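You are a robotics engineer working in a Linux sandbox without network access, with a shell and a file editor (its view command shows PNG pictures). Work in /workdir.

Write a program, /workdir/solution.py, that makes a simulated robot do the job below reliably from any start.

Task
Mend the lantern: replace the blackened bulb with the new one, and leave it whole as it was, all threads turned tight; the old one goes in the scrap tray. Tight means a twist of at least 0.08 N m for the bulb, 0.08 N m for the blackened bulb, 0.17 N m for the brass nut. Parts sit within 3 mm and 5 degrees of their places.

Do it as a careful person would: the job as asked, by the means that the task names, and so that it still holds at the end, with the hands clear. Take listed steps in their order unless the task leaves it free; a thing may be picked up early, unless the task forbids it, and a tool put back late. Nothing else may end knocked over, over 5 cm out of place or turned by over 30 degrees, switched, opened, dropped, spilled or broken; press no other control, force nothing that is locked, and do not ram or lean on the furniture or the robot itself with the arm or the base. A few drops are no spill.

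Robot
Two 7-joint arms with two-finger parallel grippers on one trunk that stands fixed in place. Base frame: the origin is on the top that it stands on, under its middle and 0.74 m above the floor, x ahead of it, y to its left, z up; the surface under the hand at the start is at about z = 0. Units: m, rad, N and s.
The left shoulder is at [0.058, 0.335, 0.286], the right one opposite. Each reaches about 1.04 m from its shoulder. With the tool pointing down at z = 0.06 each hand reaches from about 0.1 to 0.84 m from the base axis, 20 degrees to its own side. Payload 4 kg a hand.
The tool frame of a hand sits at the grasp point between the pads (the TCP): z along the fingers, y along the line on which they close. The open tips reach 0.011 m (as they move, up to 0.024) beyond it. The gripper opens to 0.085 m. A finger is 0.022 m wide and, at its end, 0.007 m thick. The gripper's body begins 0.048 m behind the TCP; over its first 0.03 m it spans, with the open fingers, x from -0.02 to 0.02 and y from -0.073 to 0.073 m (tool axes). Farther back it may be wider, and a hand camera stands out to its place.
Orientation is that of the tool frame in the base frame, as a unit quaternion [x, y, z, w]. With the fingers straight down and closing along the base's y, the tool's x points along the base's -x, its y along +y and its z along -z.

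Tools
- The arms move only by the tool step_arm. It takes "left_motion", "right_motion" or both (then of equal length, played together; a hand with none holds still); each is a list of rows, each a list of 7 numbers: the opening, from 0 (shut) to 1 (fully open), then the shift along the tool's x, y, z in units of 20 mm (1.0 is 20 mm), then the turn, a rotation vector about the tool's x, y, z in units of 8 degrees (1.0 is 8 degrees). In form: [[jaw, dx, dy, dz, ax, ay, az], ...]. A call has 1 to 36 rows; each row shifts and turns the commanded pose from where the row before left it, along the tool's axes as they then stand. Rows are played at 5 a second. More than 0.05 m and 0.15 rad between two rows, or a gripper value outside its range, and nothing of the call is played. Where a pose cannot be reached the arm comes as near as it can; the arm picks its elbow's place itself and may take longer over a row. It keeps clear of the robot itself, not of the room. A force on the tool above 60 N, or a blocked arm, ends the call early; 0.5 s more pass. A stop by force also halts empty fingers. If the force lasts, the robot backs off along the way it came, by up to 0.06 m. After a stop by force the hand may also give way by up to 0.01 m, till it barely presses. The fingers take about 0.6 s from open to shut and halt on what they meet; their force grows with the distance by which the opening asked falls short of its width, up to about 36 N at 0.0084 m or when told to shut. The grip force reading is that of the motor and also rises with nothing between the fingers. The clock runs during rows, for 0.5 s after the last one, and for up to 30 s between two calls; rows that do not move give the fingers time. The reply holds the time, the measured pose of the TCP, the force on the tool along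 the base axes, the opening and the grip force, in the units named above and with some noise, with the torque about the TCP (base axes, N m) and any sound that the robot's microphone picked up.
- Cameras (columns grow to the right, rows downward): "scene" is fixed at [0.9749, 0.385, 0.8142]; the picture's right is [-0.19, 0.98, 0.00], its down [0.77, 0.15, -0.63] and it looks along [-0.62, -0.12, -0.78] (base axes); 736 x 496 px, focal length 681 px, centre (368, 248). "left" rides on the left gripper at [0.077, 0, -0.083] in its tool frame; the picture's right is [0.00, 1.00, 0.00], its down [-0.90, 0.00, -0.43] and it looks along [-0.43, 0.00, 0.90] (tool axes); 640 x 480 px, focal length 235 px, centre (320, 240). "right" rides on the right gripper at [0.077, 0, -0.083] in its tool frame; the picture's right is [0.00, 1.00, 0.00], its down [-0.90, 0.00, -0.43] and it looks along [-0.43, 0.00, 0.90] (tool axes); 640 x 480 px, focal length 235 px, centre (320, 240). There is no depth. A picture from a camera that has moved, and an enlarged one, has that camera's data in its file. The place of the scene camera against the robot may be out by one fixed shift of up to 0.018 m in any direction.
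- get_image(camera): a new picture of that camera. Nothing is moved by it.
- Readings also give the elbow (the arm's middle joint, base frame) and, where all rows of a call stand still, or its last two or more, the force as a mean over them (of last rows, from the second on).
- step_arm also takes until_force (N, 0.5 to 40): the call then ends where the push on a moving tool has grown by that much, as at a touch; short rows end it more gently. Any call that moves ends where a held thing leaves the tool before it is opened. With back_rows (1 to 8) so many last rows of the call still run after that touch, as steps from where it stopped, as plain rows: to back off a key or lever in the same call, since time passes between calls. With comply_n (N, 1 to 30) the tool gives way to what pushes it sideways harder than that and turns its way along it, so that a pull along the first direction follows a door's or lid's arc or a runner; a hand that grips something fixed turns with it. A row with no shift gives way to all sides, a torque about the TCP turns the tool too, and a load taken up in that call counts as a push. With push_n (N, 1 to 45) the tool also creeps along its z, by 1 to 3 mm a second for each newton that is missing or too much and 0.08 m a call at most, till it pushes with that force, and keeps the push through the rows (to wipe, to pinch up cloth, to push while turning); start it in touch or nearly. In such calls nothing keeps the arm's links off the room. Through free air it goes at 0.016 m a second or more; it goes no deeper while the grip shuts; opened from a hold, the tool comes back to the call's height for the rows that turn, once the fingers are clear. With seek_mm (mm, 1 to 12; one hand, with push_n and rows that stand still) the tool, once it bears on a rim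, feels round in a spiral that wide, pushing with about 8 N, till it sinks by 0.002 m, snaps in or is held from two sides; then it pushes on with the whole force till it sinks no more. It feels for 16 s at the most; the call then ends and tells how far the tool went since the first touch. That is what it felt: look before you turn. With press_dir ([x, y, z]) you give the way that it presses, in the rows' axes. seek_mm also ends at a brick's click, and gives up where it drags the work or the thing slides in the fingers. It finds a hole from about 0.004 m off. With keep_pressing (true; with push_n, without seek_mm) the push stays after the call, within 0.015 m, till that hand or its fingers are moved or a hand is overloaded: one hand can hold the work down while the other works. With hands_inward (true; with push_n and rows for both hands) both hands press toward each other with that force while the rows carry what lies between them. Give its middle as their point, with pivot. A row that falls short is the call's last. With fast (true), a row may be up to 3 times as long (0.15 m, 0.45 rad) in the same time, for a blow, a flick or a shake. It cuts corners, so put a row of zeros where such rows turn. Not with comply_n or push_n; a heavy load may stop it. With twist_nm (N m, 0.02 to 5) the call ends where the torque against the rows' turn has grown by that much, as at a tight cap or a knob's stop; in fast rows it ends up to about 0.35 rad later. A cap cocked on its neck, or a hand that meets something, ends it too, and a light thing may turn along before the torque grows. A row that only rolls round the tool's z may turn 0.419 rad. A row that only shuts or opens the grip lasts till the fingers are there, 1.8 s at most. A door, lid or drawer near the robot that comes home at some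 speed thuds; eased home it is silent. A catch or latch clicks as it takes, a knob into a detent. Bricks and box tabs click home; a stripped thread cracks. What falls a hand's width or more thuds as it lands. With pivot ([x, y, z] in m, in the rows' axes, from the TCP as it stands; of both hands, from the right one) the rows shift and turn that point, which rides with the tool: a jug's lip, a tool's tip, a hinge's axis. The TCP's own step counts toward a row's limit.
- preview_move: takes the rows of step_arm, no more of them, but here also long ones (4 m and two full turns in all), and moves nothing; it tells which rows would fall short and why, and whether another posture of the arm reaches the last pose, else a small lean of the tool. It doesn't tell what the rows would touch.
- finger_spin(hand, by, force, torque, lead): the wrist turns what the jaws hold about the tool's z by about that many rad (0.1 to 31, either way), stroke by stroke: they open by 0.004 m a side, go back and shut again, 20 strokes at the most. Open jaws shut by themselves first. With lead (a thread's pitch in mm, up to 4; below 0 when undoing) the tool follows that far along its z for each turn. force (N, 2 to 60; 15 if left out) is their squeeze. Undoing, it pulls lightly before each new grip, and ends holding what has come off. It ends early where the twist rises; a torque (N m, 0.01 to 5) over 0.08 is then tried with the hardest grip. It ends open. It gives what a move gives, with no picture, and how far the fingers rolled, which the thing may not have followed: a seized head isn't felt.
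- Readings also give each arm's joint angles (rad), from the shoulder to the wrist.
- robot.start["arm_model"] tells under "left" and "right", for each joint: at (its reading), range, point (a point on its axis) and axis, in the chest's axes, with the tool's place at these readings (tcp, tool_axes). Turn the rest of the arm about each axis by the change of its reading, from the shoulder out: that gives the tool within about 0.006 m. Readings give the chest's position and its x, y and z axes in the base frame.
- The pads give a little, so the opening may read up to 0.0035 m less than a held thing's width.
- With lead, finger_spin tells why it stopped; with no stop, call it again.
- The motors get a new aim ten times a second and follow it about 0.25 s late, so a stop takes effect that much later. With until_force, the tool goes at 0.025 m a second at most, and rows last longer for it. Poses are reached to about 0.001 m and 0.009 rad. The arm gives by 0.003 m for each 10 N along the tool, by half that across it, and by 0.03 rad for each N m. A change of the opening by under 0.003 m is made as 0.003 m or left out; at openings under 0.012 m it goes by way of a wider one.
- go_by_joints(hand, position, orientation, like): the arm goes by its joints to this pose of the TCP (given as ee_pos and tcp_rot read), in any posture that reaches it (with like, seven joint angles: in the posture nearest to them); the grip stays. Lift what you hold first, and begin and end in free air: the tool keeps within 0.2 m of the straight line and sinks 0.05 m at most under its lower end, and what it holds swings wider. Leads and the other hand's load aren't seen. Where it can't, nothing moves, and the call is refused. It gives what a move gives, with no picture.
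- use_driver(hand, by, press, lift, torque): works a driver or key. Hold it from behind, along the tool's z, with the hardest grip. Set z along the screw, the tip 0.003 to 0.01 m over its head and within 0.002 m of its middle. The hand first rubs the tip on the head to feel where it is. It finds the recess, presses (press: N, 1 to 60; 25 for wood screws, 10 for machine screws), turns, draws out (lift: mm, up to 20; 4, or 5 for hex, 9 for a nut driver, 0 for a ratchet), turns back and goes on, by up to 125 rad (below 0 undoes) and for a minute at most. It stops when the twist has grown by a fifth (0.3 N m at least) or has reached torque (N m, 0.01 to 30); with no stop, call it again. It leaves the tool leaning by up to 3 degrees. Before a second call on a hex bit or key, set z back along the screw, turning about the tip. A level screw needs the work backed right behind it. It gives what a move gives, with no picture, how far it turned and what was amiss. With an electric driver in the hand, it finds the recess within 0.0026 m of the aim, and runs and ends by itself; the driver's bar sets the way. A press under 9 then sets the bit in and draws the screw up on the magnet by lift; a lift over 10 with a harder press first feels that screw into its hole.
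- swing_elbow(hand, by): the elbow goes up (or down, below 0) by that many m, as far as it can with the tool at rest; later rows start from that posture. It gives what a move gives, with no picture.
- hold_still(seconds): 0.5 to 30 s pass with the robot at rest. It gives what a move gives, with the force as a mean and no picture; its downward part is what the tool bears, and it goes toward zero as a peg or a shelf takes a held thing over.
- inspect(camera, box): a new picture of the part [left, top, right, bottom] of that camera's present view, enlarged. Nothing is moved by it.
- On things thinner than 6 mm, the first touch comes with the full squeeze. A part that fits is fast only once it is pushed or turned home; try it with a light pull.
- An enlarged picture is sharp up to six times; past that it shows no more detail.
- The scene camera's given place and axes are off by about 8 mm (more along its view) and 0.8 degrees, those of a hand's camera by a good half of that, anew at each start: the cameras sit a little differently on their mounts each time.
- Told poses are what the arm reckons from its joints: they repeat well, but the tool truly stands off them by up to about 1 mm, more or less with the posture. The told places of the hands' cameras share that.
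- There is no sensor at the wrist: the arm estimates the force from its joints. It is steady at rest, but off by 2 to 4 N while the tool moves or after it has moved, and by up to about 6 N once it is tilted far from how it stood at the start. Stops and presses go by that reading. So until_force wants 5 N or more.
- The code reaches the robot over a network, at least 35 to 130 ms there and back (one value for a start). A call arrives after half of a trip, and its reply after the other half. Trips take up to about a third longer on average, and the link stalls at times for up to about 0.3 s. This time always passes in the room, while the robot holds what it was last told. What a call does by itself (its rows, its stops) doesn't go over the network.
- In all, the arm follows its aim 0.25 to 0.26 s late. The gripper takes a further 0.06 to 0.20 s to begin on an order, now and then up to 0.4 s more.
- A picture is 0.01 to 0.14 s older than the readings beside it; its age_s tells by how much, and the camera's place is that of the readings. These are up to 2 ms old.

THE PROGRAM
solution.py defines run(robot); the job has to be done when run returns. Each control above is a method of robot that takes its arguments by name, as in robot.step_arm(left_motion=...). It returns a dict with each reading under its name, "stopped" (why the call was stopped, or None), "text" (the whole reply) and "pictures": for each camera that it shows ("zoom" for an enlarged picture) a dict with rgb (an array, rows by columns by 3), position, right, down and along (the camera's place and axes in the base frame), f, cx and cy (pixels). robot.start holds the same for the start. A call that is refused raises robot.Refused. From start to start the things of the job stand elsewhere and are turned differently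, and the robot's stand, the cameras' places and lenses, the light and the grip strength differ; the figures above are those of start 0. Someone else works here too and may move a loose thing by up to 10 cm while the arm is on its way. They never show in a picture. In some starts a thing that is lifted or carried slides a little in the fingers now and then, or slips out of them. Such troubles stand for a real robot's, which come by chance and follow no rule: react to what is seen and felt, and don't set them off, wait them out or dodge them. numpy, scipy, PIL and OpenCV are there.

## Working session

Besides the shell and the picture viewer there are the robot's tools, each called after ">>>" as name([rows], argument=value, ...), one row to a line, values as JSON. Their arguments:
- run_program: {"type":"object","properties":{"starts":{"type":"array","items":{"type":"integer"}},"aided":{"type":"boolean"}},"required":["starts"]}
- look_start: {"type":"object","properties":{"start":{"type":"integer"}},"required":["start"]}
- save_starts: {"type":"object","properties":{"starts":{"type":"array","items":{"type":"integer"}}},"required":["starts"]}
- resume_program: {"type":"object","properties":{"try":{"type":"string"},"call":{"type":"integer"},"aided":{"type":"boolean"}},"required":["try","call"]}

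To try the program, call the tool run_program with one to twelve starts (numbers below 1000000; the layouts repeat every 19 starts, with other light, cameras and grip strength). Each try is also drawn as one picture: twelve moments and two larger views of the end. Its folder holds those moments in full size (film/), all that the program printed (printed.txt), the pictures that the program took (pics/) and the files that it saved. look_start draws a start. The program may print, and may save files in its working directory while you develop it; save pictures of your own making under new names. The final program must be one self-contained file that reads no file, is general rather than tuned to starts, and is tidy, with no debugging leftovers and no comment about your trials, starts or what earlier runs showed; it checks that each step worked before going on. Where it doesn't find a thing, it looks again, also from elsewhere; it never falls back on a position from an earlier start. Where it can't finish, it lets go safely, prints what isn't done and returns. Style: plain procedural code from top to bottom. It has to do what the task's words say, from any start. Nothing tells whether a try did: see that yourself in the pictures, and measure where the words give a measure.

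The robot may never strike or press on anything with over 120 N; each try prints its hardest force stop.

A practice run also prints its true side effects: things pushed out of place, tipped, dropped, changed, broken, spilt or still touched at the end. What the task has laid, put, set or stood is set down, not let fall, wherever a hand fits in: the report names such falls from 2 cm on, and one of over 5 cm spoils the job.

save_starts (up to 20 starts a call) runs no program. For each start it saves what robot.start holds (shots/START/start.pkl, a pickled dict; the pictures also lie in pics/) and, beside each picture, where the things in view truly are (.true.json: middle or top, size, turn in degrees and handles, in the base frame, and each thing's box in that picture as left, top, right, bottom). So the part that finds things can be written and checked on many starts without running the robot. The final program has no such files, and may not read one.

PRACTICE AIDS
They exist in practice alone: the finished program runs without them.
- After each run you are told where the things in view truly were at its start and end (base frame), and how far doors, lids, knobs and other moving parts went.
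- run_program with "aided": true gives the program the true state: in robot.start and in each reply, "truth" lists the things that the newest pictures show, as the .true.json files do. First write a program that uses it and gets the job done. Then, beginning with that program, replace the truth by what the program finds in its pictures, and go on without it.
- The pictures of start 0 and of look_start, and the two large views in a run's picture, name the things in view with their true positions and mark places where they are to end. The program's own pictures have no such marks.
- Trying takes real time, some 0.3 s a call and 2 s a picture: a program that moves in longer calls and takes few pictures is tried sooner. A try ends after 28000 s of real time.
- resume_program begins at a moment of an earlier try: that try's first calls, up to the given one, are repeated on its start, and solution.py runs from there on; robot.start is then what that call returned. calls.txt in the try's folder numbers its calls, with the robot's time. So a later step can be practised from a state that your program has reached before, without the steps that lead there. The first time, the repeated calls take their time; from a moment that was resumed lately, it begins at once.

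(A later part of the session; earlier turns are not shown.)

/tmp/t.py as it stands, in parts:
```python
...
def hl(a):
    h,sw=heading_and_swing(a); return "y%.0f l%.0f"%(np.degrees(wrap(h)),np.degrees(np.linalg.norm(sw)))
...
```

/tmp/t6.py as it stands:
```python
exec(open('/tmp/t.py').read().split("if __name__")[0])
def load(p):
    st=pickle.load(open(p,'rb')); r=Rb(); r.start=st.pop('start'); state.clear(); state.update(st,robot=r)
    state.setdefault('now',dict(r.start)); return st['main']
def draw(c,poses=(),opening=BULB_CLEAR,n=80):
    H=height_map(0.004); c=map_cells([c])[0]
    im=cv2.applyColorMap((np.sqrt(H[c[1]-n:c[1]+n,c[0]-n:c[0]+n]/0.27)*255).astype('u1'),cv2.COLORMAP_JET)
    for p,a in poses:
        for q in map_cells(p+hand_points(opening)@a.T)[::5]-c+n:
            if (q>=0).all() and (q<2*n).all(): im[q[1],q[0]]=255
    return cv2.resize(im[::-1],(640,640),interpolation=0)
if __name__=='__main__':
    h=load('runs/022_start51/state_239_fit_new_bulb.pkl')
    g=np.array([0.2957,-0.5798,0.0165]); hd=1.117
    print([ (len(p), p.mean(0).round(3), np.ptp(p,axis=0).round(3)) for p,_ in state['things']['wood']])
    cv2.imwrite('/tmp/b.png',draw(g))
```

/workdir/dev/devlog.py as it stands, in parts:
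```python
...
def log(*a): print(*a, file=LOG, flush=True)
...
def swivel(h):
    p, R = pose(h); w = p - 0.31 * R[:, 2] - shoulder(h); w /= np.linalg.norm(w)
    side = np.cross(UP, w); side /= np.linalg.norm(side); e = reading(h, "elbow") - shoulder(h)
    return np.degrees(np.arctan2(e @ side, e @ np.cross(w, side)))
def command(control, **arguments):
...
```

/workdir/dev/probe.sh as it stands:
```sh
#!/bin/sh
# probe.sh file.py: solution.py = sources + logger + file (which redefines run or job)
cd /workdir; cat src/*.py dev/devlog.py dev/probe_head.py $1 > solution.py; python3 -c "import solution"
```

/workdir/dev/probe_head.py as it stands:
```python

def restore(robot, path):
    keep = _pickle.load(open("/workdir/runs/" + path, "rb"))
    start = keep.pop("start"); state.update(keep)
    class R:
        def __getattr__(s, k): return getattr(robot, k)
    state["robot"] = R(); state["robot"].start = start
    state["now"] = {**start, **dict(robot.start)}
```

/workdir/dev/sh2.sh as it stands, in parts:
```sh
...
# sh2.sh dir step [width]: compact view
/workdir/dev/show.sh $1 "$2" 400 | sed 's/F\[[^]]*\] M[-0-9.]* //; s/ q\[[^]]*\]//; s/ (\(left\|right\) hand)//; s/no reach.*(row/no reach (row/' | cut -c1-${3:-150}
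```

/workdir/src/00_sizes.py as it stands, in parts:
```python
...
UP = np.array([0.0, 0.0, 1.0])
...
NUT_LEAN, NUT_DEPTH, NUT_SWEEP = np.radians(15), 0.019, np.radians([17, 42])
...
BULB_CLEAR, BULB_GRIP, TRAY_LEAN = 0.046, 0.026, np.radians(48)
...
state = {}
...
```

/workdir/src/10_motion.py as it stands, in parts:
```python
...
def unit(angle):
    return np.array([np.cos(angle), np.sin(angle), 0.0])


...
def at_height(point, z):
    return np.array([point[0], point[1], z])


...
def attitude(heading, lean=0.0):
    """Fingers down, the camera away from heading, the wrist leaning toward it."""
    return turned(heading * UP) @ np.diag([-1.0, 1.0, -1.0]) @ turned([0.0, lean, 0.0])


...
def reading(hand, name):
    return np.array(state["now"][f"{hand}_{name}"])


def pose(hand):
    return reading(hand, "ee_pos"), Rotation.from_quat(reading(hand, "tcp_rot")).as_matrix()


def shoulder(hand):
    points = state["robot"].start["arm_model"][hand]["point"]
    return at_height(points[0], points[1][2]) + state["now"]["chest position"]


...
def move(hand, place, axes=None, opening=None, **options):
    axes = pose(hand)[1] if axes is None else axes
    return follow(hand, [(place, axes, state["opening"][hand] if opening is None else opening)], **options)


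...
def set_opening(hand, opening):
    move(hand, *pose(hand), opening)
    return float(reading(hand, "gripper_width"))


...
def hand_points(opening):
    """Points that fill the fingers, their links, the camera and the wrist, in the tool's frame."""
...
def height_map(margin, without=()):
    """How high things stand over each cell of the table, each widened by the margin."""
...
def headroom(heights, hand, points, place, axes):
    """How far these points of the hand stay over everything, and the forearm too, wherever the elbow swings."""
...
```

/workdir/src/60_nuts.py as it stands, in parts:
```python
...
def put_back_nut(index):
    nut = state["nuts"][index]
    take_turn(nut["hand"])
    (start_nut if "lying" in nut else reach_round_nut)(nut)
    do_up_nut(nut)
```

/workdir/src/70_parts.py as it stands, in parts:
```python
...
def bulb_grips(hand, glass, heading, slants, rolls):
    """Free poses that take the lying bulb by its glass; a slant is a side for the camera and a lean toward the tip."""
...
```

View /tmp/m.png

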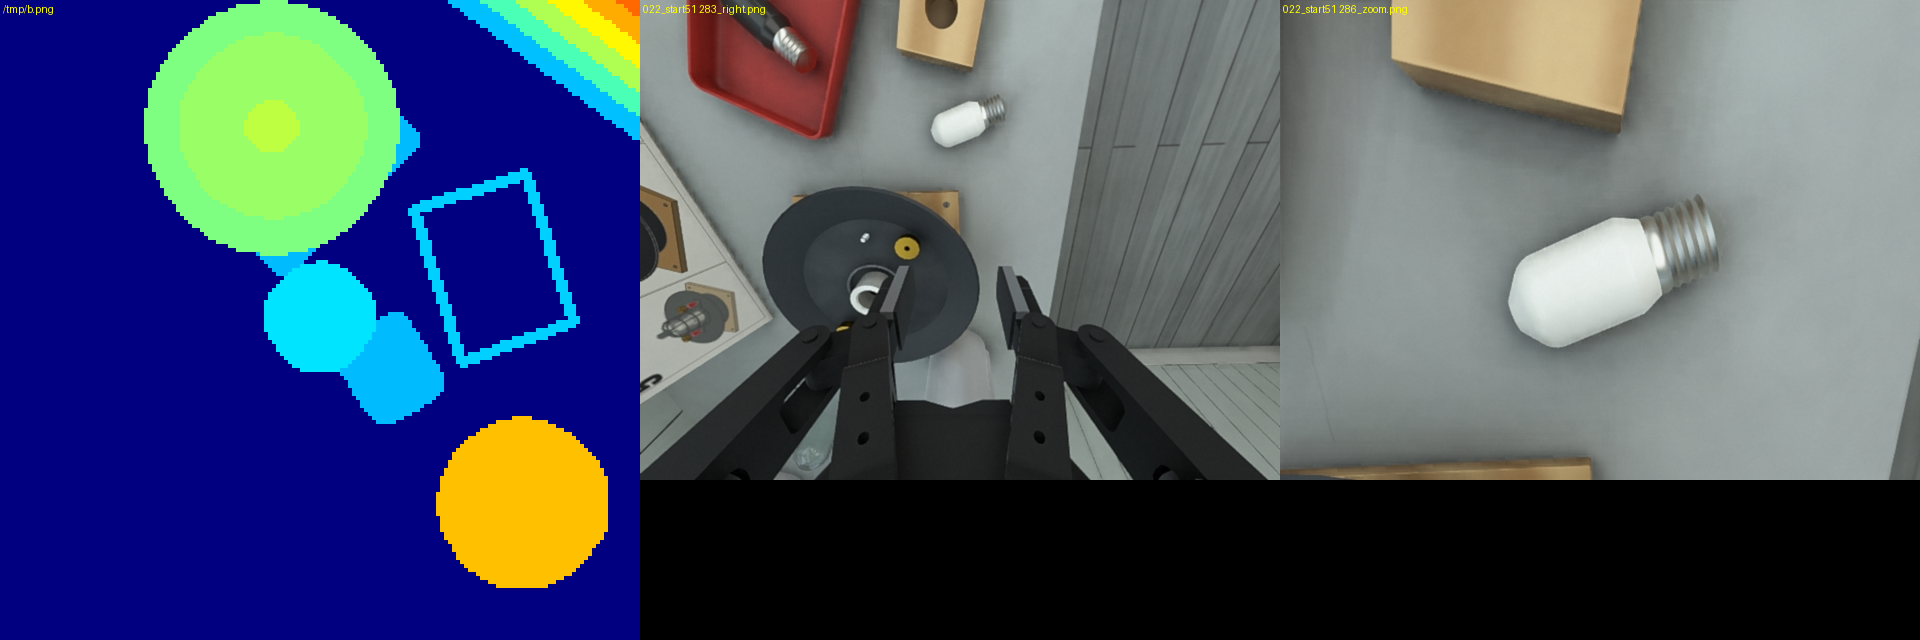

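```bash
cd /workdir; cat > /tmp/t7.py <<'EOF'
exec(open('/tmp/t6.py').read().split("if __name__=='__main__':\n    h=")[0])
h=load('runs/022_start51/state_239_fit_new_bulb.pkl')
g=np.array([0.2957,-0.5798,0.0165]); hd=1.117
r0=roomy
def roomy(hand,poses,*a,**k): return poses
slants = [(side, lean) for lean in (0, 15, -15, 30, -30, 45, -45) for side in (1, -1)]
P=bulb_grips(h,g,hd,slants,[0,12,-12])
pts=hand_points(BULB_CLEAR)
for p,a in P:
    out=[]
    for n in state['things']:
        if n=='bulb': continue
        H=height_map(0.004,[k for k in state['things'] if k!=n]); r=headroom(H,h,pts,p,a)
        if r<=0.002: out.append("%s %.3f"%(n,r))
    print(hl(a),p.round(3),out)
for t in json.load(open('shots/13/pics/000_scene.true.json'))['things']: print(t)
EOF
python3 /tmp/t7.py
```

```text
y64 l0 [ 0.29 -0.58  0.03] ['wood -0.006']
y-116 l0 [ 0.29 -0.58  0.03] ['wood -0.006']
y64 l15 [ 0.3  -0.58  0.03] ['wood -0.013']
y-116 l15 [ 0.3  -0.58  0.03] ['wood -0.013']
y64 l15 [ 0.29 -0.59  0.03] ['wood -0.018']
y-116 l15 [ 0.29 -0.59  0.03] ['wood -0.018']
y64 l30 [ 0.3  -0.58  0.03] ['dish -0.014', 'wood -0.009']
y-116 l30 [ 0.3  -0.58  0.03] ['dish -0.015', 'wood -0.009']
y64 l30 [ 0.29 -0.59  0.03] ['wood -0.012']
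y-116 l30 [ 0.29 -0.59  0.03] ['wood -0.012']
y64 l45 [ 0.3  -0.57  0.03] ['dish -0.027', 'wood -0.006']
y-116 l45 [ 0.3  -0.57  0.03] ['dish -0.051', 'wood -0.009']
y64 l45 [ 0.29 -0.59  0.03] ['wood -0.015']
y-116 l45 [ 0.29 -0.59  0.03] ['wood -0.015']
y64 l12 [ 0.3  -0.58  0.03] ['wood -0.013']
y-116 l12 [ 0.3  -0.58  0.03] ['wood -0.013']
y66 l19 [ 0.3  -0.58  0.03] ['wood -0.017']
y-114 l19 [ 0.3  -0.58  0.03] ['wood -0.017']
y62 l19 [ 0.3  -0.59  0.03] ['wood -0.014']
y-118 l19 [ 0.3  -0.59  0.03] ['wood -0.014']
y67 l32 [ 0.3  -0.57  0.03] ['wood -0.005']
y-113 l32 [ 0.3  -0.57  0.03] ['dish -0.009', 'wood -0.005']
y61 l32 [ 0.29 -0.59  0.03] ['wood -0.016']
y-119 l32 [ 0.29 -0.59  0.03] ['wood -0.016']
y64 l12 [ 0.29 -0.58  0.03] ['wood -0.009']
y-116 l12 [ 0.29 -0.58  0.03] ['wood -0.009']
y62 l19 [ 0.29 -0.58  0.03] ['dish -0.007', 'wood -0.004']
y-118 l19 [ 0.29 -0.58  0.03] ['dish -0.007', 'wood -0.004']
y66 l19 [ 0.29 -0.58  0.03] ['wood -0.010']
y-114 l19 [ 0.29 -0.58  0.03] ['wood -0.010']
y61 l32 [ 0.29 -0.57  0.03] ['dish -0.025']
y-119 l32 [ 0.29 -0.57  0.03] ['dish -0.025']
y67 l32 [ 0.29 -0.59  0.03] ['wood -0.010']
y-113 l32 [ 0.29 -0.59  0.03] ['wood -0.010']
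{'name': 'glass globe', 'centre': [0.247, -0.389, 0.103], 'size': [0.058, 0.058, 0.094], 'yaw': -45.0, 'tilt': 0, 'foot_top_z': [0.056, 0.15], 'box': [327, 216, 359, 264]}
{'name': 'wire cage', 'centre': [0.247, -0.389, 0.12], 'size': [0.156, 0.09, 0.128], 'yaw': -45.0, 'tilt': 0, 'foot_top_z': [0.056, 0.184], 'box': [318, 204, 372, 283]}
{'name': 'bulb', 'centre': [0.291, -0.592, 0.016], 'size': [0.033, 0.033, 0.079], 'yaw': -20.0, 'tilt': 91, 'foot_top_z': [-0.003, 0.036], 'box': [325, 340, 361, 377]}
{'name': 'brass nut', 'centre': [0.201, -0.342, 0.067], 'size': [0.025, 0.024, 0.016], 'yaw': -45.0, 'tilt': 0, 'foot_top_z': [0.059, 0.075], 'box': [320, 222, 333, 235]}
{'name': 'brass nut', 'centre': [0.294, -0.436, 0.067], 'size': [0.025, 0.024, 0.016], 'yaw': -45.0, 'tilt': 0, 'foot_top_z': [0.059, 0.075], 'box': [356, 265, 370, 279]}
{'name': 'blackened bulb', 'centre': [0.247, -0.389, 0.098], 'size': [0.033, 0.033, 0.079], 'yaw': -45.0, 'tilt': 0, 'foot_top_z': [0.058, 0.137], 'box': [334, 222, 352, 251]}
{'name': 'scrap tray', 'top': [0.469, -0.53, 0.004], 'size': [0.148, 0.108], 'yaw': -72.0}
{'name': 'scrap tray', 'centre': [0.469, -0.53, 0.015], 'size': [0.16, 0.12, 0.03], 'yaw': 108.0, 'tilt': 0, 'foot_top_z': [0.0, 0.03], 'box': [409, 303, 492, 392]}
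{'name': 'leaflet', 'centre': [0.547, -0.232, 0.133], 'size': [0.42, 0.193, 0.265], 'yaw': -37.0, 'tilt': 0, 'foot_top_z': [0.0, 0.265], 'box': [400, 82, 645, 325]}
{'name': 'bulb block', 'centre': [0.367, -0.638, 0.012], 'size': [0.07, 0.07, 0.024], 'yaw': -58.0, 'tilt': 0, 'foot_top_z': [0.0, 0.024], 'box': [355, 364, 408, 417]}
```

```bash
cd /workdir; grep -n "" runs/022_start55/log.txt | awk -F: '$2 ~ /^(4[5-9][0-9]|5[0-2][0-9]) / || $2 ~ /^##/' | cut -d: -f2- | sed 's/M[-0-9.]* //' | cut -c1-200 | tail -70
```

```text
460 close_in<fetch_nut<start_nut l t1021 236.9 -309.4 105.4 y118 l15 F[ 1 -1  0] w32.1/0 e-1
461 close_in<fetch_nut<start_nut l t1023 236.3 -310.2 84.4 y118 l15 F[ 0 -1  1] w32.1/0 e-1
462 set_opening<grip<grip_nut l t1024 236.4 -310.9 85.9 y118 l15 F[0 0 2] w24.9/23 e-1 {nut0 [ 239 -316   64] y35 t1 hand[-0.2  0.1 22.6]}
463 carry_nut<start_nut<put_back_nut l t1026 236.2 -310.4 107.4 y118 l15 F[ 3 -1 -1] w24.9/23 e-1 {nut0 [ 239 -316   86] y35 t1 hand[ 0.5  0.1 22.3]}
464 carry_nut<start_nut<put_back_nut l t1027 199.6 -336.3 107.8 y93 l15 F[ 1 -2 -2] w24.9/22 e8 {nut0 [ 200 -342   86] y10 t1 hand[-0.2 -0.2 22.5]}
465 pic
466 lower_into<start_nut<put_back_nut l t1028 200.8 -336.3 109.3 y93 l15 F[ 0 -1 -1] w24.9/22 e7 {nut0 [ 201 -342   88] y11 t0 hand[ 0.1  0.3 22. ]}
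467 land<lower_into<start_nut l t1028 200.8 -336.3 109.5 y93 l15 F[ 0 -1 -2] w24.9/22 e7
468 land<lower_into<start_nut l t1029 200.5 -336.1 109.2 y93 l15 F[ 2 -2  0] w24.9/22 e8 {nut0 [ 201 -342   88] y10 t1 hand[ 0.2 -0.3 22. ]}
469 feel_down<land<lower_into l t1032 200.4 -336.3 94.9 y93 l15 F[ 3 -1  3] w24.9/22 e8 !row 10 (left hand): force {nut0 [ 201 -342   73] y11 t0 hand[-0.2 -0.4 22.6]}
470 set_opening<let_go<start_nut l t1033 200.4 -336.3 94.8 y93 l15 F[ 2 -1  2] w32.1/0 e8
471 stroke_nut<start_nut<put_back_nut l t1034 198.7 -337.2 95.1 y118 l15 F[ 3 -1 -1] w32.1/0 e-1
472 stroke_nut<start_nut<put_back_nut l t1044 198.5 -336.8 94.7 y118 l15 F[ 0 -2 -1] w32.4/0 e-0 {nut0 [ 201 -342   73] y-87 t0 hand[ 0.1  0.2 22.5]}
473 stroke_nut<start_nut<put_back_nut l t1045 197.5 -336.5 94.4 y118 l15 F[ 2 -2 -2] w32.4/0 e-0
474 stroke_nut<start_nut<put_back_nut l t1056 197.6 -336.4 94.4 y118 l15 F[ 2  0 -1] w32.1/0 e-1 {nut0 [ 201 -342   72] y175 t0 hand[ 0.4 -0.4 23.3]}
475 stroke_nut<start_nut<put_back_nut l t1056 197.4 -337.7 94.7 y118 l15 F[ 2 -1 -1] w32.1/0 e-1
476 stroke_nut<start_nut<put_back_nut l t1066 198.1 -336.7 95.2 y118 l15 F[1 0 0] w32.1/0 e-1 {nut0 [ 201 -342   72] y80 t0 hand[-0.2 -0.1 24. ]}
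477 measure_nut<start_nut<put_back_nut l t1068 199.5 -336.7 94.9 y93 l15 F[ 0 -1 -2] w32.1/0 e8
478 pic
479 stroke_nut<start_nut<put_back_nut l t1070 198.0 -336.7 94.2 y118 l15 F[ 1 -1  0] w32.1/0 e-1
480 stroke_nut<start_nut<put_back_nut l t1080 198.5 -337.0 93.7 y118 l15 F[ 1 -1  0] w32.1/0 e-1 {nut0 [ 201 -342   72] y-16 t0 hand[-0.1  0.1 22.4]}
481 stroke_nut<start_nut<put_back_nut l t1081 198.4 -337.0 93.6 y118 l15 F[ 1 -1 -1] w32.1/0 e-1
482 stroke_nut<start_nut<put_back_nut l t1091 198.1 -336.0 94.2 y118 l15 F[ 1 -2 -2] w32.1/0 e-2 {nut0 [ 201 -342   72] y-109 t0 hand[ 0.5  0.3 23.2]}
483 stroke_nut<start_nut<put_back_nut l t1092 197.9 -337.3 92.7 y117 l15 F[ 2  1 -2] w32.1/0 e-1
484 stroke_nut<start_nut<put_back_nut l t1102 197.7 -337.3 93.7 y118 l15 F[ 0 -1  0] w32.1/0 e-2 {nut0 [ 201 -342   71] y154 t0 hand[-0.4 -0.7 23.4]}
485 measure_nut<start_nut<put_back_nut l t1103 200.1 -335.9 93.0 y93 l15 F[ 0 -2 -1] w32.1/0 e8
486 pic
487 roll_nut<do_up_nut<put_back_nut l t1105 197.6 -336.7 94.4 y118 l15 F[ 2 -2  0] w32.1/0 e-1
488 roll_nut<do_up_nut<put_back_nut l t1106 194.2 -328.8 92.2 y118 l15 F[1 0 0] w27.9/0 e-1
489 roll_nut<do_up_nut<put_back_nut l t1113 194.4 -328.5 91.7 y118 l15 F[ 1 -1 -1] w27.9/0 e-1 {nut0 [ 201 -342   71] y-75 t0 hand[ 9.2  0.4 23.9]}
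490 roll_nut<do_up_nut<put_back_nut l t1114 193.5 -328.7 92.8 y118 l15 F[ 1 -2  0] w27.9/0 e-1
491 roll_nut<do_up_nut<put_back_nut l t1120 193.7 -328.7 93.2 y118 l15 F[2 0 0] w27.9/0 e-2 {nut0 [ 201 -342   70] y72 t0 hand[ 8.7 -0.1 26.3]}
492 roll_nut<do_up_nut<put_back_nut l t1121 193.9 -329.8 92.8 y118 l15 F[ 1  1 -1] w27.9/0 e-2
493 roll_nut<do_up_nut<put_back_nut l t1128 193.7 -328.8 92.2 y118 l15 F[1 1 1] w27.9/0 e-1 {nut0 [ 201 -342   70] y-153 t0 hand[ 8.8 -0.3 25.3]}
494 roll_nut<do_up_nut<put_back_nut l t1129 193.5 -329.0 93.2 y118 l15 F[1 0 1] w27.9/0 e-1
495 roll_nut<do_up_nut<put_back_nut l t1135 194.1 -329.0 92.5 y118 l15 F[1 0 0] w27.9/0 e-1 {nut0 [ 201 -342   69] y-11 t0 hand[ 8.2 -0.1 26.5]}
496 roll_nut<do_up_nut<put_back_nut l t1136 193.3 -329.4 92.7 y118 l15 F[0 0 0] w27.9/0 e-1
497 roll_nut<do_up_nut<put_back_nut l t1147 193.9 -329.0 93.6 y118 l15 F[ 2 -1 -1] w27.9/0 e92 {nut0 [ 201 -342   68] y130 t0 hand[ 7.5 -0.1 28.6]} {leaflet [ 385 -143  133] y-55 t0}
498 roll_nut<do_up_nut<put_back_nut l t1148 193.1 -329.2 92.5 y118 l15 F[ 1 -1  0] w27.9/0 e93
499 roll_nut<do_up_nut<put_back_nut l t1155 193.4 -328.4 91.7 y118 l15 F[ 2  0 -1] w27.9/0 e92 {nut0 [ 201 -342   68] y-79 t0 hand[ 8.9 -0.5 26.9]}
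500 roll_nut<do_up_nut<put_back_nut l t1155 193.5 -329.2 93.3 y118 l14 F[2 2 0] w27.9/0 e93
501 roll_nut<do_up_nut<put_back_nut l t1158 193.4 -329.0 93.2 y118 l15 F[4 2 0] w27.9/0 e92 {nut0 [ 201 -342   67] y-174 t0 hand[ 7.9 -0.7 29.2]}
502 roll_nut<do_up_nut<put_back_nut l t1160 198.0 -336.7 93.3 y118 l15 F[ 2 -2  0] w32.1/0 e92
503 measure_nut<do_up_nut<put_back_nut l t1161 201.1 -337.3 96.2 y93 l15 F[ 0 -2 -2] w32.1/0 e96 !the left upper arm leant on something, up to 22 N {leaflet [ 388 -139  137] y-56 t3}
504 pic
505 roll_nut<do_up_nut<put_back_nut l t1162 197.1 -335.6 85.0 y118 l15 F[ 0 -1 -1] w32.1/0 e93 !the left upper arm leant on something, up to 17 N {leaflet [ 386 -139  133] y-58 t0}
506 roll_nut<do_up_nut<put_back_nut l t1164 193.4 -328.5 89.0 y118 l15 F[ 2 -1 -1] w27.9/0 e93
507 roll_nut<do_up_nut<put_back_nut l t1170 193.5 -328.5 89.9 y118 l15 F[ 1 -1  0] w27.9/0 e93 {nut0 [ 201 -342   67] y14 t0 hand[ 9.1 -0.5 26.1]}
508 roll_nut<do_up_nut<put_back_nut l t1171 193.2 -328.6 88.6 y118 l15 F[ 1 -1 -1] w27.9/0 e92
509 roll_nut<do_up_nut<put_back_nut l t1174 194.2 -328.7 88.5 y118 l15 F[ 2 -1 -2] w27.9/0 e92 {nut0 [ 201 -342   67] y11 t0 hand[ 8.8  0.2 24.7]}
510 roll_nut<do_up_nut<put_back_nut l t1176 197.7 -337.0 89.3 y118 l15 F[ 1 -2 -1] w32.1/0 e93
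511 measure_nut<do_up_nut<put_back_nut l t1177 199.8 -337.7 92.9 y93 l16 F[1 1 0] w32.1/0 e96 !the left upper arm leant on something, up to 17 N {leaflet [ 388 -136  136] y-58 t2}
512 pic
513 tighten_nut<do_up_nut<put_back_nut l t1178 198.0 -334.9 84.4 y118 l14 F[0 0 0] w32.1/0 e92 !the left upper arm leant on something, up to 16 N {leaflet [ 387 -136  133] y-59 t0}
514 set_opening<tighten_nut<do_up_nut l t1179 197.3 -335.5 84.8 y118 l15 F[-1  0  0] w23.7/33 e92
515 tighten_nut<do_up_nut<put_back_nut l t1182 199.9 -335.1 84.9 y94 l14 F[-2  0 -7] w24.3/34 e95 !the left upper arm leant on something, up to 15 N {nut0 [ 201 -342   67] y-10 t0 hand[ 2.3 -0.6 19.1]
516 set_opening<tighten_nut<do_up_nut l t1184 200.0 -335.2 85.1 y94 l14 F[ 1 -2 -1] w32.1/0 e95 !the left upper arm leant on something, up to 9 N
517 tighten_nut<do_up_nut<put_back_nut l t1185 198.6 -337.2 91.6 y117 l15 F[ 1 -1  0] w32.1/0 e93 !the left upper arm leant on something, up to 5 N {leaflet [ 387 -135  133] y-60 t0}
518 set_opening<tighten_nut<do_up_nut l t1186 198.2 -337.3 91.7 y117 l15 F[ 1 -2  0] w24.9/36 e93
519 tighten_nut<do_up_nut<put_back_nut l t1188 199.8 -336.1 90.8 y96 l15 F[2 1 0] w24.0/33 e94 !row 6 (left hand): the torque grew by the amount asked
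520 set_opening<tighten_nut<do_up_nut l t1190 199.8 -336.1 90.7 y96 l15 F[2 1 0] w32.1/0 e94
521 tighten_nut<do_up_nut<put_back_nut l t1191 197.7 -337.5 88.5 y118 l15 F[ 2 -1  0] w32.1/0 e92
522 set_opening<tighten_nut<do_up_nut l t1192 197.8 -337.4 88.6 y118 l15 F[ 2 -1  1] w24.9/36 e92
523 tighten_nut<do_up_nut<put_back_nut l t1193 197.9 -337.1 88.5 y115 l15 F[ 2 -2  1] w24.9/36 e91 !row 2 (left hand): the torque grew by the amount asked
524 set_opening<tighten_nut<do_up_nut l t1194 197.9 -337.2 88.5 y116 l15 F[ 1 -2  1] w32.1/0 e91
525 tighten_nut<do_up_nut<put_back_nut l t1195 197.9 -337.1 88.4 y117 l15 F[ 1 -2 -2] w32.1/0 e91
526 set_opening<tighten_nut<do_up_nut l t1196 197.8 -337.3 88.6 y117 l15 F[ 1 -3 -1] w24.9/37 e91
527 tighten_nut<do_up_nut<put_back_nut l t1199 199.8 -335.5 88.5 y97 l15 F[-1  0  1] w23.7/33 e93 !row 6 (left hand): the torque grew by the amount asked {nut0 [ 201 -342   67] y-11 t0 hand[ 0.7 -0.5 
528 set_opening<tighten_nut<do_up_nut l t1200 199.9 -335.5 88.6 y97 l15 F[0 0 0] w32.1/0 e93
529 measure_nut<do_up_nut<put_back_nut l t1200 199.3 -336.5 88.5 y93 l15 F[ 2 -1  0] w32.1/0 e93
```

```bash
cd /workdir; cat runs/022_start55/printed.txt; for d in runs/022_start*; do echo $d $(grep -E "^[0-9]+ .* l t" $d/log.txt | grep -oE " e-?[0-9]+" | tr -d ' e' | sort -n | sed -n '1p;$p' | tr '\n' ' '); done; cat dev/kin.py | head -60
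```

```text
The lantern is mended.
runs/022_start38 -47 28
runs/022_start39 -6 63
runs/022_start40 -26 9
runs/022_start41 2 42
runs/022_start44 -56 30
runs/022_start47 -21 13
runs/022_start49 -19 5
runs/022_start50 -18 8
runs/022_start51 -3 21
runs/022_start52 -19 8
runs/022_start54 -19 8
runs/022_start55 -17 96
import numpy as np, pickle
from scipy.spatial.transform import Rotation as Rot
def load(s): return pickle.load(open(f'/workdir/shots/{s}/start.pkl','rb'))
class Arm:
    def __init__(s,st,hand):
        m=st['arm_model'][hand]
        s.at=np.array(m['at']); s.rng=np.array(m['range']); s.pt=np.array(m['point'])+np.array(st['chest position']); s.ax=np.array(m['axis']); s.ax/=np.linalg.norm(s.ax,axis=1)[:,None]
        s.tcp=np.array(m['tcp'])+np.array(st['chest position']); s.R=np.array(m['tool_axes']).T
    def fk(s,q):
        R=np.eye(3); t=np.zeros(3); P=[];A=[]
        for i in range(7):
            P.append(R@s.pt[i]+t); A.append(R@s.ax[i])
            Ri=Rot.from_rotvec(s.ax[i]*(q[i]-s.at[i])).as_matrix()
            t=R@(s.pt[i]-Ri@s.pt[i])+t; R=R@Ri
        return R@s.tcp+t,R@s.R,np.array(P),np.array(A)
    def ik(s,p,Rt,q0,n=80):
        q=np.array(q0,float)
        for k in range(n):
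            t,R,P,A=s.fk(q)
            e=np.r_[p-t,0.3*Rot.from_matrix(Rt@R.T).as_rotvec()]
            if np.linalg.norm(e)<2e-5: break
            J=np.vstack([np.cross(A,t-P).T,0.3*A.T])
            free=np.ones(7,bool)
            for _ in range(3):
                Jf=J*free
                d=Jf.T@np.linalg.solve(Jf@Jf.T+1e-4*np.eye(6),e)
                bad=((q+d<s.rng[:,0])&(q<=s.rng[:,0]+1e-6))|((q+d>s.rng[:,1])&(q>=s.rng[:,1]-1e-6))
                if not bad.any(): break
                free&=~bad
            d*=min(1,0.4/np.abs(d).max())
            q=np.clip(q+d,s.rng[:,0],s.rng[:,1])
        return q,np.linalg.norm(e)
def down(yaw):
    return Rot.from_euler('z',yaw).as_matrix()@np.diag([-1.,1,-1])
```

```bash
cd /workdir; ls runs/022_start55/*.pkl; grep -n "step_aside" runs/022_start5[0245]/log.txt | cut -c1-190; sed -n 494,498p runs/022_start55/calls.txt
cat > /tmp/p1.py <<'EOF'
def run(robot):
    import glob
    restore(robot, sorted(glob.glob("/workdir/runs/022_start55/state_*put_back_nut.pkl"))[-1].split("runs/")[1])
    state["opening"]["right"]=float(reading("right","gripper_width"))
    nut=state["nuts"][0]
    p0,a0=pose("left")
    log("right", pose("right")[0], reading("right","joint angles"), swivel("right"), "left q", reading("left","joint angles"))
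    set_opening("left",0.04)
    def test(name):
        log("== test", name, reading("right","joint angles"), swivel("right"))
        for k in range(0,16):
            try: move("left", p0+0.003*k*unit(np.radians(150)), a0)
            except Trouble as t: log("trouble",t); break
            if abs(swivel("left"))>20: break
        log("== result", name, k*3, swivel("left"), reading("left","joint angles"))
        move("left", p0+0.006*unit(np.radians(60)), a0)
        command("swing_elbow",hand="left",by=0.3)
    test("as is")
    command("swing_elbow",hand="right",by=0.3)
    test("elbow up")
    def aside(b,z,r=0.62):
        b=np.radians(b); move("right",at_height(shoulder("right")+r*unit(b),z),attitude(b+np.pi))
    aside(-85,0.22); test("-85")
    aside(-85,0.14,0.68); test("-85 low")
EOF
dev/probe.sh /tmp/p1.py
```

```text
runs/022_start55/state_000_prepare.pkl
runs/022_start55/state_035_take_off_nut.pkl
runs/022_start55/state_119_take_off_nut.pkl
runs/022_start55/state_183_take_off_cage.pkl
runs/022_start55/state_200_take_off_globe.pkl
runs/022_start55/state_215_scrap_old_bulb.pkl
runs/022_start55/state_243_fit_new_bulb.pkl
runs/022_start55/state_280_put_back_globe.pkl
runs/022_start55/state_305_put_back_cage.pkl
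runs/022_start55/state_344_put_back_nut.pkl
runs/022_start55/state_446_put_back_nut.pkl
runs/022_start50/log.txt:27:37 try_travel<travel_to_any<step_aside r t38 321.1 -892.9 220.3 y115 l0 F[ 2  0 -2] M-0.06 w85.2/0 e-31 q[-1.4  0.9 -0.6  0.9  0.5  1.5 -0.2]
runs/022_start50/log.txt:464:457 try_travel<travel_to_any<step_aside r t1052 294.8 -441.1 218.8 y-87 l15 F[ 0 -1  0] M-0.03 w32.0/0 e-1 q[-0.7  0.1 -0.1  2.1 -0.2  1.1  2.4]
runs/022_start50/log.txt:465:458 try_travel<travel_to_any<step_aside r t1058 321.7 -892.1 217.6 y115 l1 F[ 0 -1  0] M0.15 w32.0/0 e29 q[-0.9  0.9  0.7  0.9 -0.5  1.5  0.3]
runs/022_start52/log.txt:27:37 try_travel<travel_to_any<step_aside r t37 329.0 -888.9 221.5 y116 l0 F[ 0 -1  0] M-0.11 w85.3/0 e-5 q[-1.1  0.8 -0.1  0.9  0.   1.4 -0. ]
runs/022_start52/log.txt:422:409 try_travel<travel_to_any<step_aside r t1003 294.4 -440.7 219.3 y-87 l15 F[ 1  1 -1] M0.04 w32.0/0 e-2 q[-0.8  0.1 -0.1  2.1 -0.2  1.1  2.4]
runs/022_start52/log.txt:423:410 try_travel<travel_to_any<step_aside r t1009 330.7 -889.0 218.8 y116 l0 F[0 0 0] M-0.15 w32.0/0 e27 q[-0.9  0.9  0.6  0.9 -0.5  1.5  0.2]
runs/022_start54/log.txt:27:37 try_travel<travel_to_any<step_aside r t38 324.7 -892.0 221.3 y115 l0 F[-2 -1 -1] M-0.08 w85.3/0 e-17 q[-1.3  0.8 -0.3  0.9  0.2  1.4 -0.1]
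runs/022_start54/log.txt:432:417 try_travel<travel_to_any<step_aside r t1038 293.9 -439.3 207.2 y-87 l15 F[-2  0  0] M-0.26 w32.0/0 e-2 q[-0.8  0.1 -0.1  2.1 -0.2  1.1  2.4]
runs/022_start54/log.txt:433:418 try_travel<travel_to_any<step_aside r t1044 323.6 -891.4 219.4 y115 l0 F[-1  0  0] M-0.05 w32.0/0 e26 q[-0.9  0.9  0.6  0.9 -0.4  1.5  0.2]
runs/022_start55/log.txt:27:37 try_travel<travel_to_any<step_aside r t36 320.0 -892.4 218.8 y115 l0 F[ 0 -2 -2] M0.07 w85.2/0 e-13 q[-1.2  0.8 -0.2  0.9  0.2  1.4 -0.1]
runs/022_start55/log.txt:459:448 try_travel<travel_to_any<step_aside r t1004 294.4 -441.0 218.8 y-87 l15 F[-1  0 -3] M0.04 w32.1/0 e-3 q[-0.9  0.1 -0.2  2.1 -0.2  1.1  2.4]
runs/022_start55/log.txt:460:449 try_travel<travel_to_any<step_aside r t1010 322.4 -893.2 217.9 y115 l0 F[-1  2 -1] M0.11 w32.1/0 e22 q[-0.9  0.9  0.5  0.9 -0.4  1.5  0.2]
494 1128.7 s step_arm
495 1135.4 s step_arm
496 1136.4 s step_arm
497 1147.1 s step_arm
498 1147.8 s step_arm
```

>>> resume_program(try="022_start55", call=496)

```text
start 55: the program ran to its end; ended at 1070 s after 21 calls; force stops 0; side effects: none; picture: runs/023_start55/film.png
truly, at the start (base frame, m): glass globe middle [0.247, -0.389, 0.103], turned -45.0 degrees; wire cage middle [0.247, -0.389, 0.12], turned -45.0 degrees; bulb middle [0.26, -0.567, 0.016], turned -107.0 degrees; brass nut middle [0.201, -0.342, 0.067], turned -45.0 degrees; brass nut middle [0.294, -0.436, 0.067], turned -45.0 degrees; blackened bulb middle [0.247, -0.389, 0.098], turned -45.0 degrees; scrap tray top [0.535, -0.459, 0.004], turned 136.0 degrees; bulb block middle [0.452, -0.574, 0.012], turned -46.0 degrees; leaflet middle [0.384, -0.144, 0.133], turned -55.0 degrees; scrap tray middle [0.535,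 -0.459, 0.015], turned -44.0 degrees
truly, at the end (base frame, m): glass globe middle [0.624, -0.634, 0.047], turned 34.0 degrees; wire cage middle [0.46, -0.755, 0.064], turned -137.0 degrees; bulb middle [0.26, -0.567, 0.016], turned -107.0 degrees; brass nut middle [0.201, -0.342, 0.069], turned 102.0 degrees; brass nut middle [0.256, -0.462, 0.064], turned 119.0 degrees; blackened bulb middle [0.159, -0.39, 0.076], turned 99.0 degrees; scrap tray top [0.535, -0.459, 0.004], turned 136.0 degrees; bulb block middle [0.452, -0.574, 0.012], turned -46.0 degrees; scrap tray middle [0.535, -0.459, 0.015], turned -44.0 degrees; leaflet middle [0.484, 0.018, 0.133], turned -45.0 degrees
```

```bash
cd /workdir; cut -c1-260 runs/023_start55/log.txt; cat runs/023_start55/printed.txt
```

```text
right [ 0.5777 -0.8444  0.2246] [-1.087  1.194 -1.267  0.454  0.899  1.548 -0.353] -70.80384386280188 left q [ 1.185  0.937 -0.459  1.216  0.602  0.864 -0.695]
447 set_opening<_run_code l t1044 193.5 -328.2 92.9 y118 l15 F[ 1 -2  1] M0.05 w39.9/0 e22
== test as is [-1.087  1.194 -1.267  0.454  0.899  1.548 -0.353] -70.80335598671377
448 test<_run_code l t1044 193.4 -328.4 91.8 y118 l15 F[ 1 -2  2] M0.05 w39.9/0 e23
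== result as is 0 22.923400089583563 [ 1.185  0.937 -0.459  1.216  0.602  0.862 -0.695]
449 test<_run_code l t1046 196.2 -323.6 91.8 y118 l15 F[ 1 -2 -1] M0.02 w39.9/0 e24
450 test<_run_code<_run_module_as_main l t1047 196.4 -323.6 91.8 y118 l15 F[ 1 -1  2] M-0.04 w39.9/0 e7 q[ 1.3  0.9 -0.1  1.2  0.2  0.8 -0.5] !left hand out of reach, approached as far as the arm can: row 1
451 _run_code<_run_module_as_main r t1050 577.6 -844.3 224.6 y124 l19 F[ 0  0 -2] M0.04 w32.1/0 e-27 q[-1.   1.1 -0.5  0.5  0.1  1.5 -0.2] !right hand out of reach, approached as far as the arm can: row 1
== test elbow up [-0.995  1.068 -0.454  0.468  0.124  1.456 -0.175] -27.368148643955532
452 test<_run_code l t1050 194.0 -328.1 91.8 y118 l15 F[ 1 -1  2] M-0.11 w39.9/0 e7
453 test<_run_code l t1051 191.7 -326.9 91.8 y118 l15 F[ 2 -1  0] M-0.15 w39.9/0 e7
454 test<_run_code l t1052 191.8 -326.9 91.7 y118 l15 F[ 2 -1  0] M-0.15 w39.9/0 e7 !left hand out of reach, approached as far as the arm can: row 1 (row 1: the arm would meet the robot's body; short by 0.004 m and 0.0 rad)
trouble the left hand fell short of its path
== result elbow up 6 6.880500166036034 [ 1.347  0.885 -0.117  1.236  0.239  0.785 -0.475]
455 test<_run_code l t1053 196.4 -323.6 91.4 y118 l15 F[ 2  0 -1] M-0.05 w39.9/0 e7
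456 test<_run_code<_run_module_as_main l t1054 196.5 -323.7 91.4 y118 l15 F[ 2  0 -1] M-0.05 w39.9/0 e7 q[ 1.3  0.9 -0.1  1.2  0.2  0.8 -0.5] !left hand out of reach, approached as far as the arm can: row 1
457 aside<_run_code r t1057 114.1 -947.4 220.0 y95 l0 F[ 1  1 -2] M0.24 w32.1/0 e-14
== test -85 [-1.59   0.84  -0.265  0.878  0.194  1.443 -0.099] -14.120612474982474
458 test<_run_code l t1058 193.1 -327.8 91.8 y118 l15 F[ 2 -2  2] M-0.11 w39.9/0 e7
459 test<_run_code l t1058 191.7 -327.7 91.7 y118 l15 F[ 2 -2  2] M-0.09 w39.9/0 e7
460 test<_run_code l t1059 191.9 -327.7 91.8 y118 l15 F[ 3 -2  2] M-0.10 w39.9/0 e7 !left hand out of reach, approached as far as the arm can: row 1 (row 1: the arm would meet the robot's body; short by 0.004 m and 0.0 rad)
trouble the left hand fell short of its path
== result -85 6 6.917461006977572 [ 1.347  0.887 -0.117  1.23   0.239  0.787 -0.475]
461 test<_run_code l t1060 196.5 -322.3 92.6 y118 l15 F[0 0 0] M0.06 w39.9/0 e7
462 test<_run_code<_run_module_as_main l t1061 196.5 -322.5 92.3 y118 l15 F[0 0 0] M0.07 w39.9/0 e7 q[ 1.3  0.9 -0.1  1.3  0.2  0.8 -0.5] !left hand out of reach, approached as far as the arm can: row 1
463 aside<_run_code r t1063 119.2 -1007.7 141.2 y95 l0 F[ 0  0 -2] M0.20 w32.1/0 e-15
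== test -85 low [-1.545  1.082 -0.227  0.614  0.201  1.461 -0.07 ] -14.946660109358266
464 test<_run_code l t1064 193.0 -328.9 91.6 y118 l15 F[ 2 -1  0] M-0.04 w39.9/0 e7
465 test<_run_code l t1067 191.7 -326.5 91.6 y118 l15 F[ 0 -1  0] M0.07 w39.9/0 e58
== result -85 low 3 58.4713219136591 [ 0.955  1.164 -1.129  1.213  1.244  1.183 -0.993]
466 test<_run_code l t1067 196.2 -323.3 92.0 y118 l15 F[2 0 0] M0.03 w39.9/0 e58
467 test<_run_code<_run_module_as_main l t1070 196.3 -323.4 92.0 y118 l15 F[ 1  0 -1] M-0.23 w39.9/0 e8 q[ 1.3  0.9 -0.1  1.2  0.3  0.8 -0.5] !left hand out of reach, approached as far as the arm can: row 1
```

```bash
cd /workdir; cat > /tmp/p1.py <<'EOF'
def run(robot):
    import glob
    restore(robot, sorted(glob.glob("/workdir/runs/022_start55/state_*put_back_nut.pkl"))[-1].split("runs/")[1])
    state["opening"]["right"]=float(reading("right","gripper_width"))
    nut=state["nuts"][0]
    log(nut, shoulder("right"))
    set_opening("left",0.085)
    top=nut["stud"]+0.012*UP
    command("swing_elbow",hand="left",by=0.3)
    def test(hd,way,lean=15):
        a0=attitude(np.radians(hd),np.radians(lean)); p0=top-0.005*UP-NUT_DEPTH*a0[:,2]
        move("left",p0+0.006*unit(np.radians(20)),a0); command("swing_elbow",hand="left",by=0.3)
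        for k in range(0,16):
            try: move("left", p0+0.002*k*unit(np.radians(way)), a0)
            except Trouble as t: break
            if abs(swivel("left"))>20: break
        log("== result", hd,way,lean, k*2, "e%.0f"%swivel("left"))
    for way in (120,150,180,210,240): test(118,way)
    for hd in (114,111,106): test(hd,190)
    test(118,190,13)
EOF
dev/probe.sh /tmp/p1.py
```

```text
(no output)
```

>>> resume_program(try="022_start55", call=496)

```text
start 55: the program ran to its end; ended at 1103 s after 69 calls; force stops 0; side effects: none; picture: runs/024_start55/film.png
truly, at the start (base frame, m): glass globe middle [0.247, -0.389, 0.103], turned -45.0 degrees; wire cage middle [0.247, -0.389, 0.12], turned -45.0 degrees; bulb middle [0.26, -0.567, 0.016], turned -107.0 degrees; brass nut middle [0.201, -0.342, 0.067], turned -45.0 degrees; brass nut middle [0.294, -0.436, 0.067], turned -45.0 degrees; blackened bulb middle [0.247, -0.389, 0.098], turned -45.0 degrees; scrap tray top [0.535, -0.459, 0.004], turned 136.0 degrees; bulb block middle [0.452, -0.574, 0.012], turned -46.0 degrees; leaflet middle [0.384, -0.144, 0.133], turned -55.0 degrees; scrap tray middle [0.535, -0.459, 0.015], turned -44.0 degrees
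truly, at the end (base frame, m): glass globe middle [0.624, -0.634, 0.047], turned 34.0 degrees; wire cage middle [0.46, -0.755, 0.064], turned -137.0 degrees; bulb middle [0.26, -0.567, 0.016], turned -107.0 degrees; brass nut middle [0.201, -0.342, 0.069], turned 102.0 degrees; brass nut middle [0.256, -0.462, 0.064], turned 119.0 degrees; blackened bulb middle [0.159, -0.39, 0.076], turned 99.0 degrees; scrap tray top [0.535, -0.459, 0.004], turned 136.0 degrees; bulb block middle [0.452, -0.574, 0.012], turned -46.0 degrees; scrap tray middle [0.535, -0.459, 0.015], turned -44.0 degrees
```

```bash
cd /workdir; d=$(ls -d runs/0*_start55 | tail -1); head -1 $d/log.txt; grep "==" $d/log.txt; cat $d/printed.txt
```

```text
{'hand': 'left', 'stud': array([ 0.2003, -0.3411,  0.075 ]), 'near': np.float64(2.0568393213882525), 'far': np.float64(1.6205070083896702), 'waiting': array([ 0.2386, -0.3152,  0.072 ]), 'radius': np.float64(0.012376187792034754), 'height': 0.006075428649319287, 'lying': array([ 0.2385, -0.3152,  0.072 ])} [ 0.06   -0.3301  0.2858]
== result 118 120 15 10 e7
== result 118 150 15 8 e7
== result 118 180 15 8 e7
== result 118 210 15 8 e7
== result 118 240 15 12 e16
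== result 114 190 15 8 e11
== result 111 190 15 8 e12
== result 106 190 15 8 e2
== result 118 190 13 10 e-1
```

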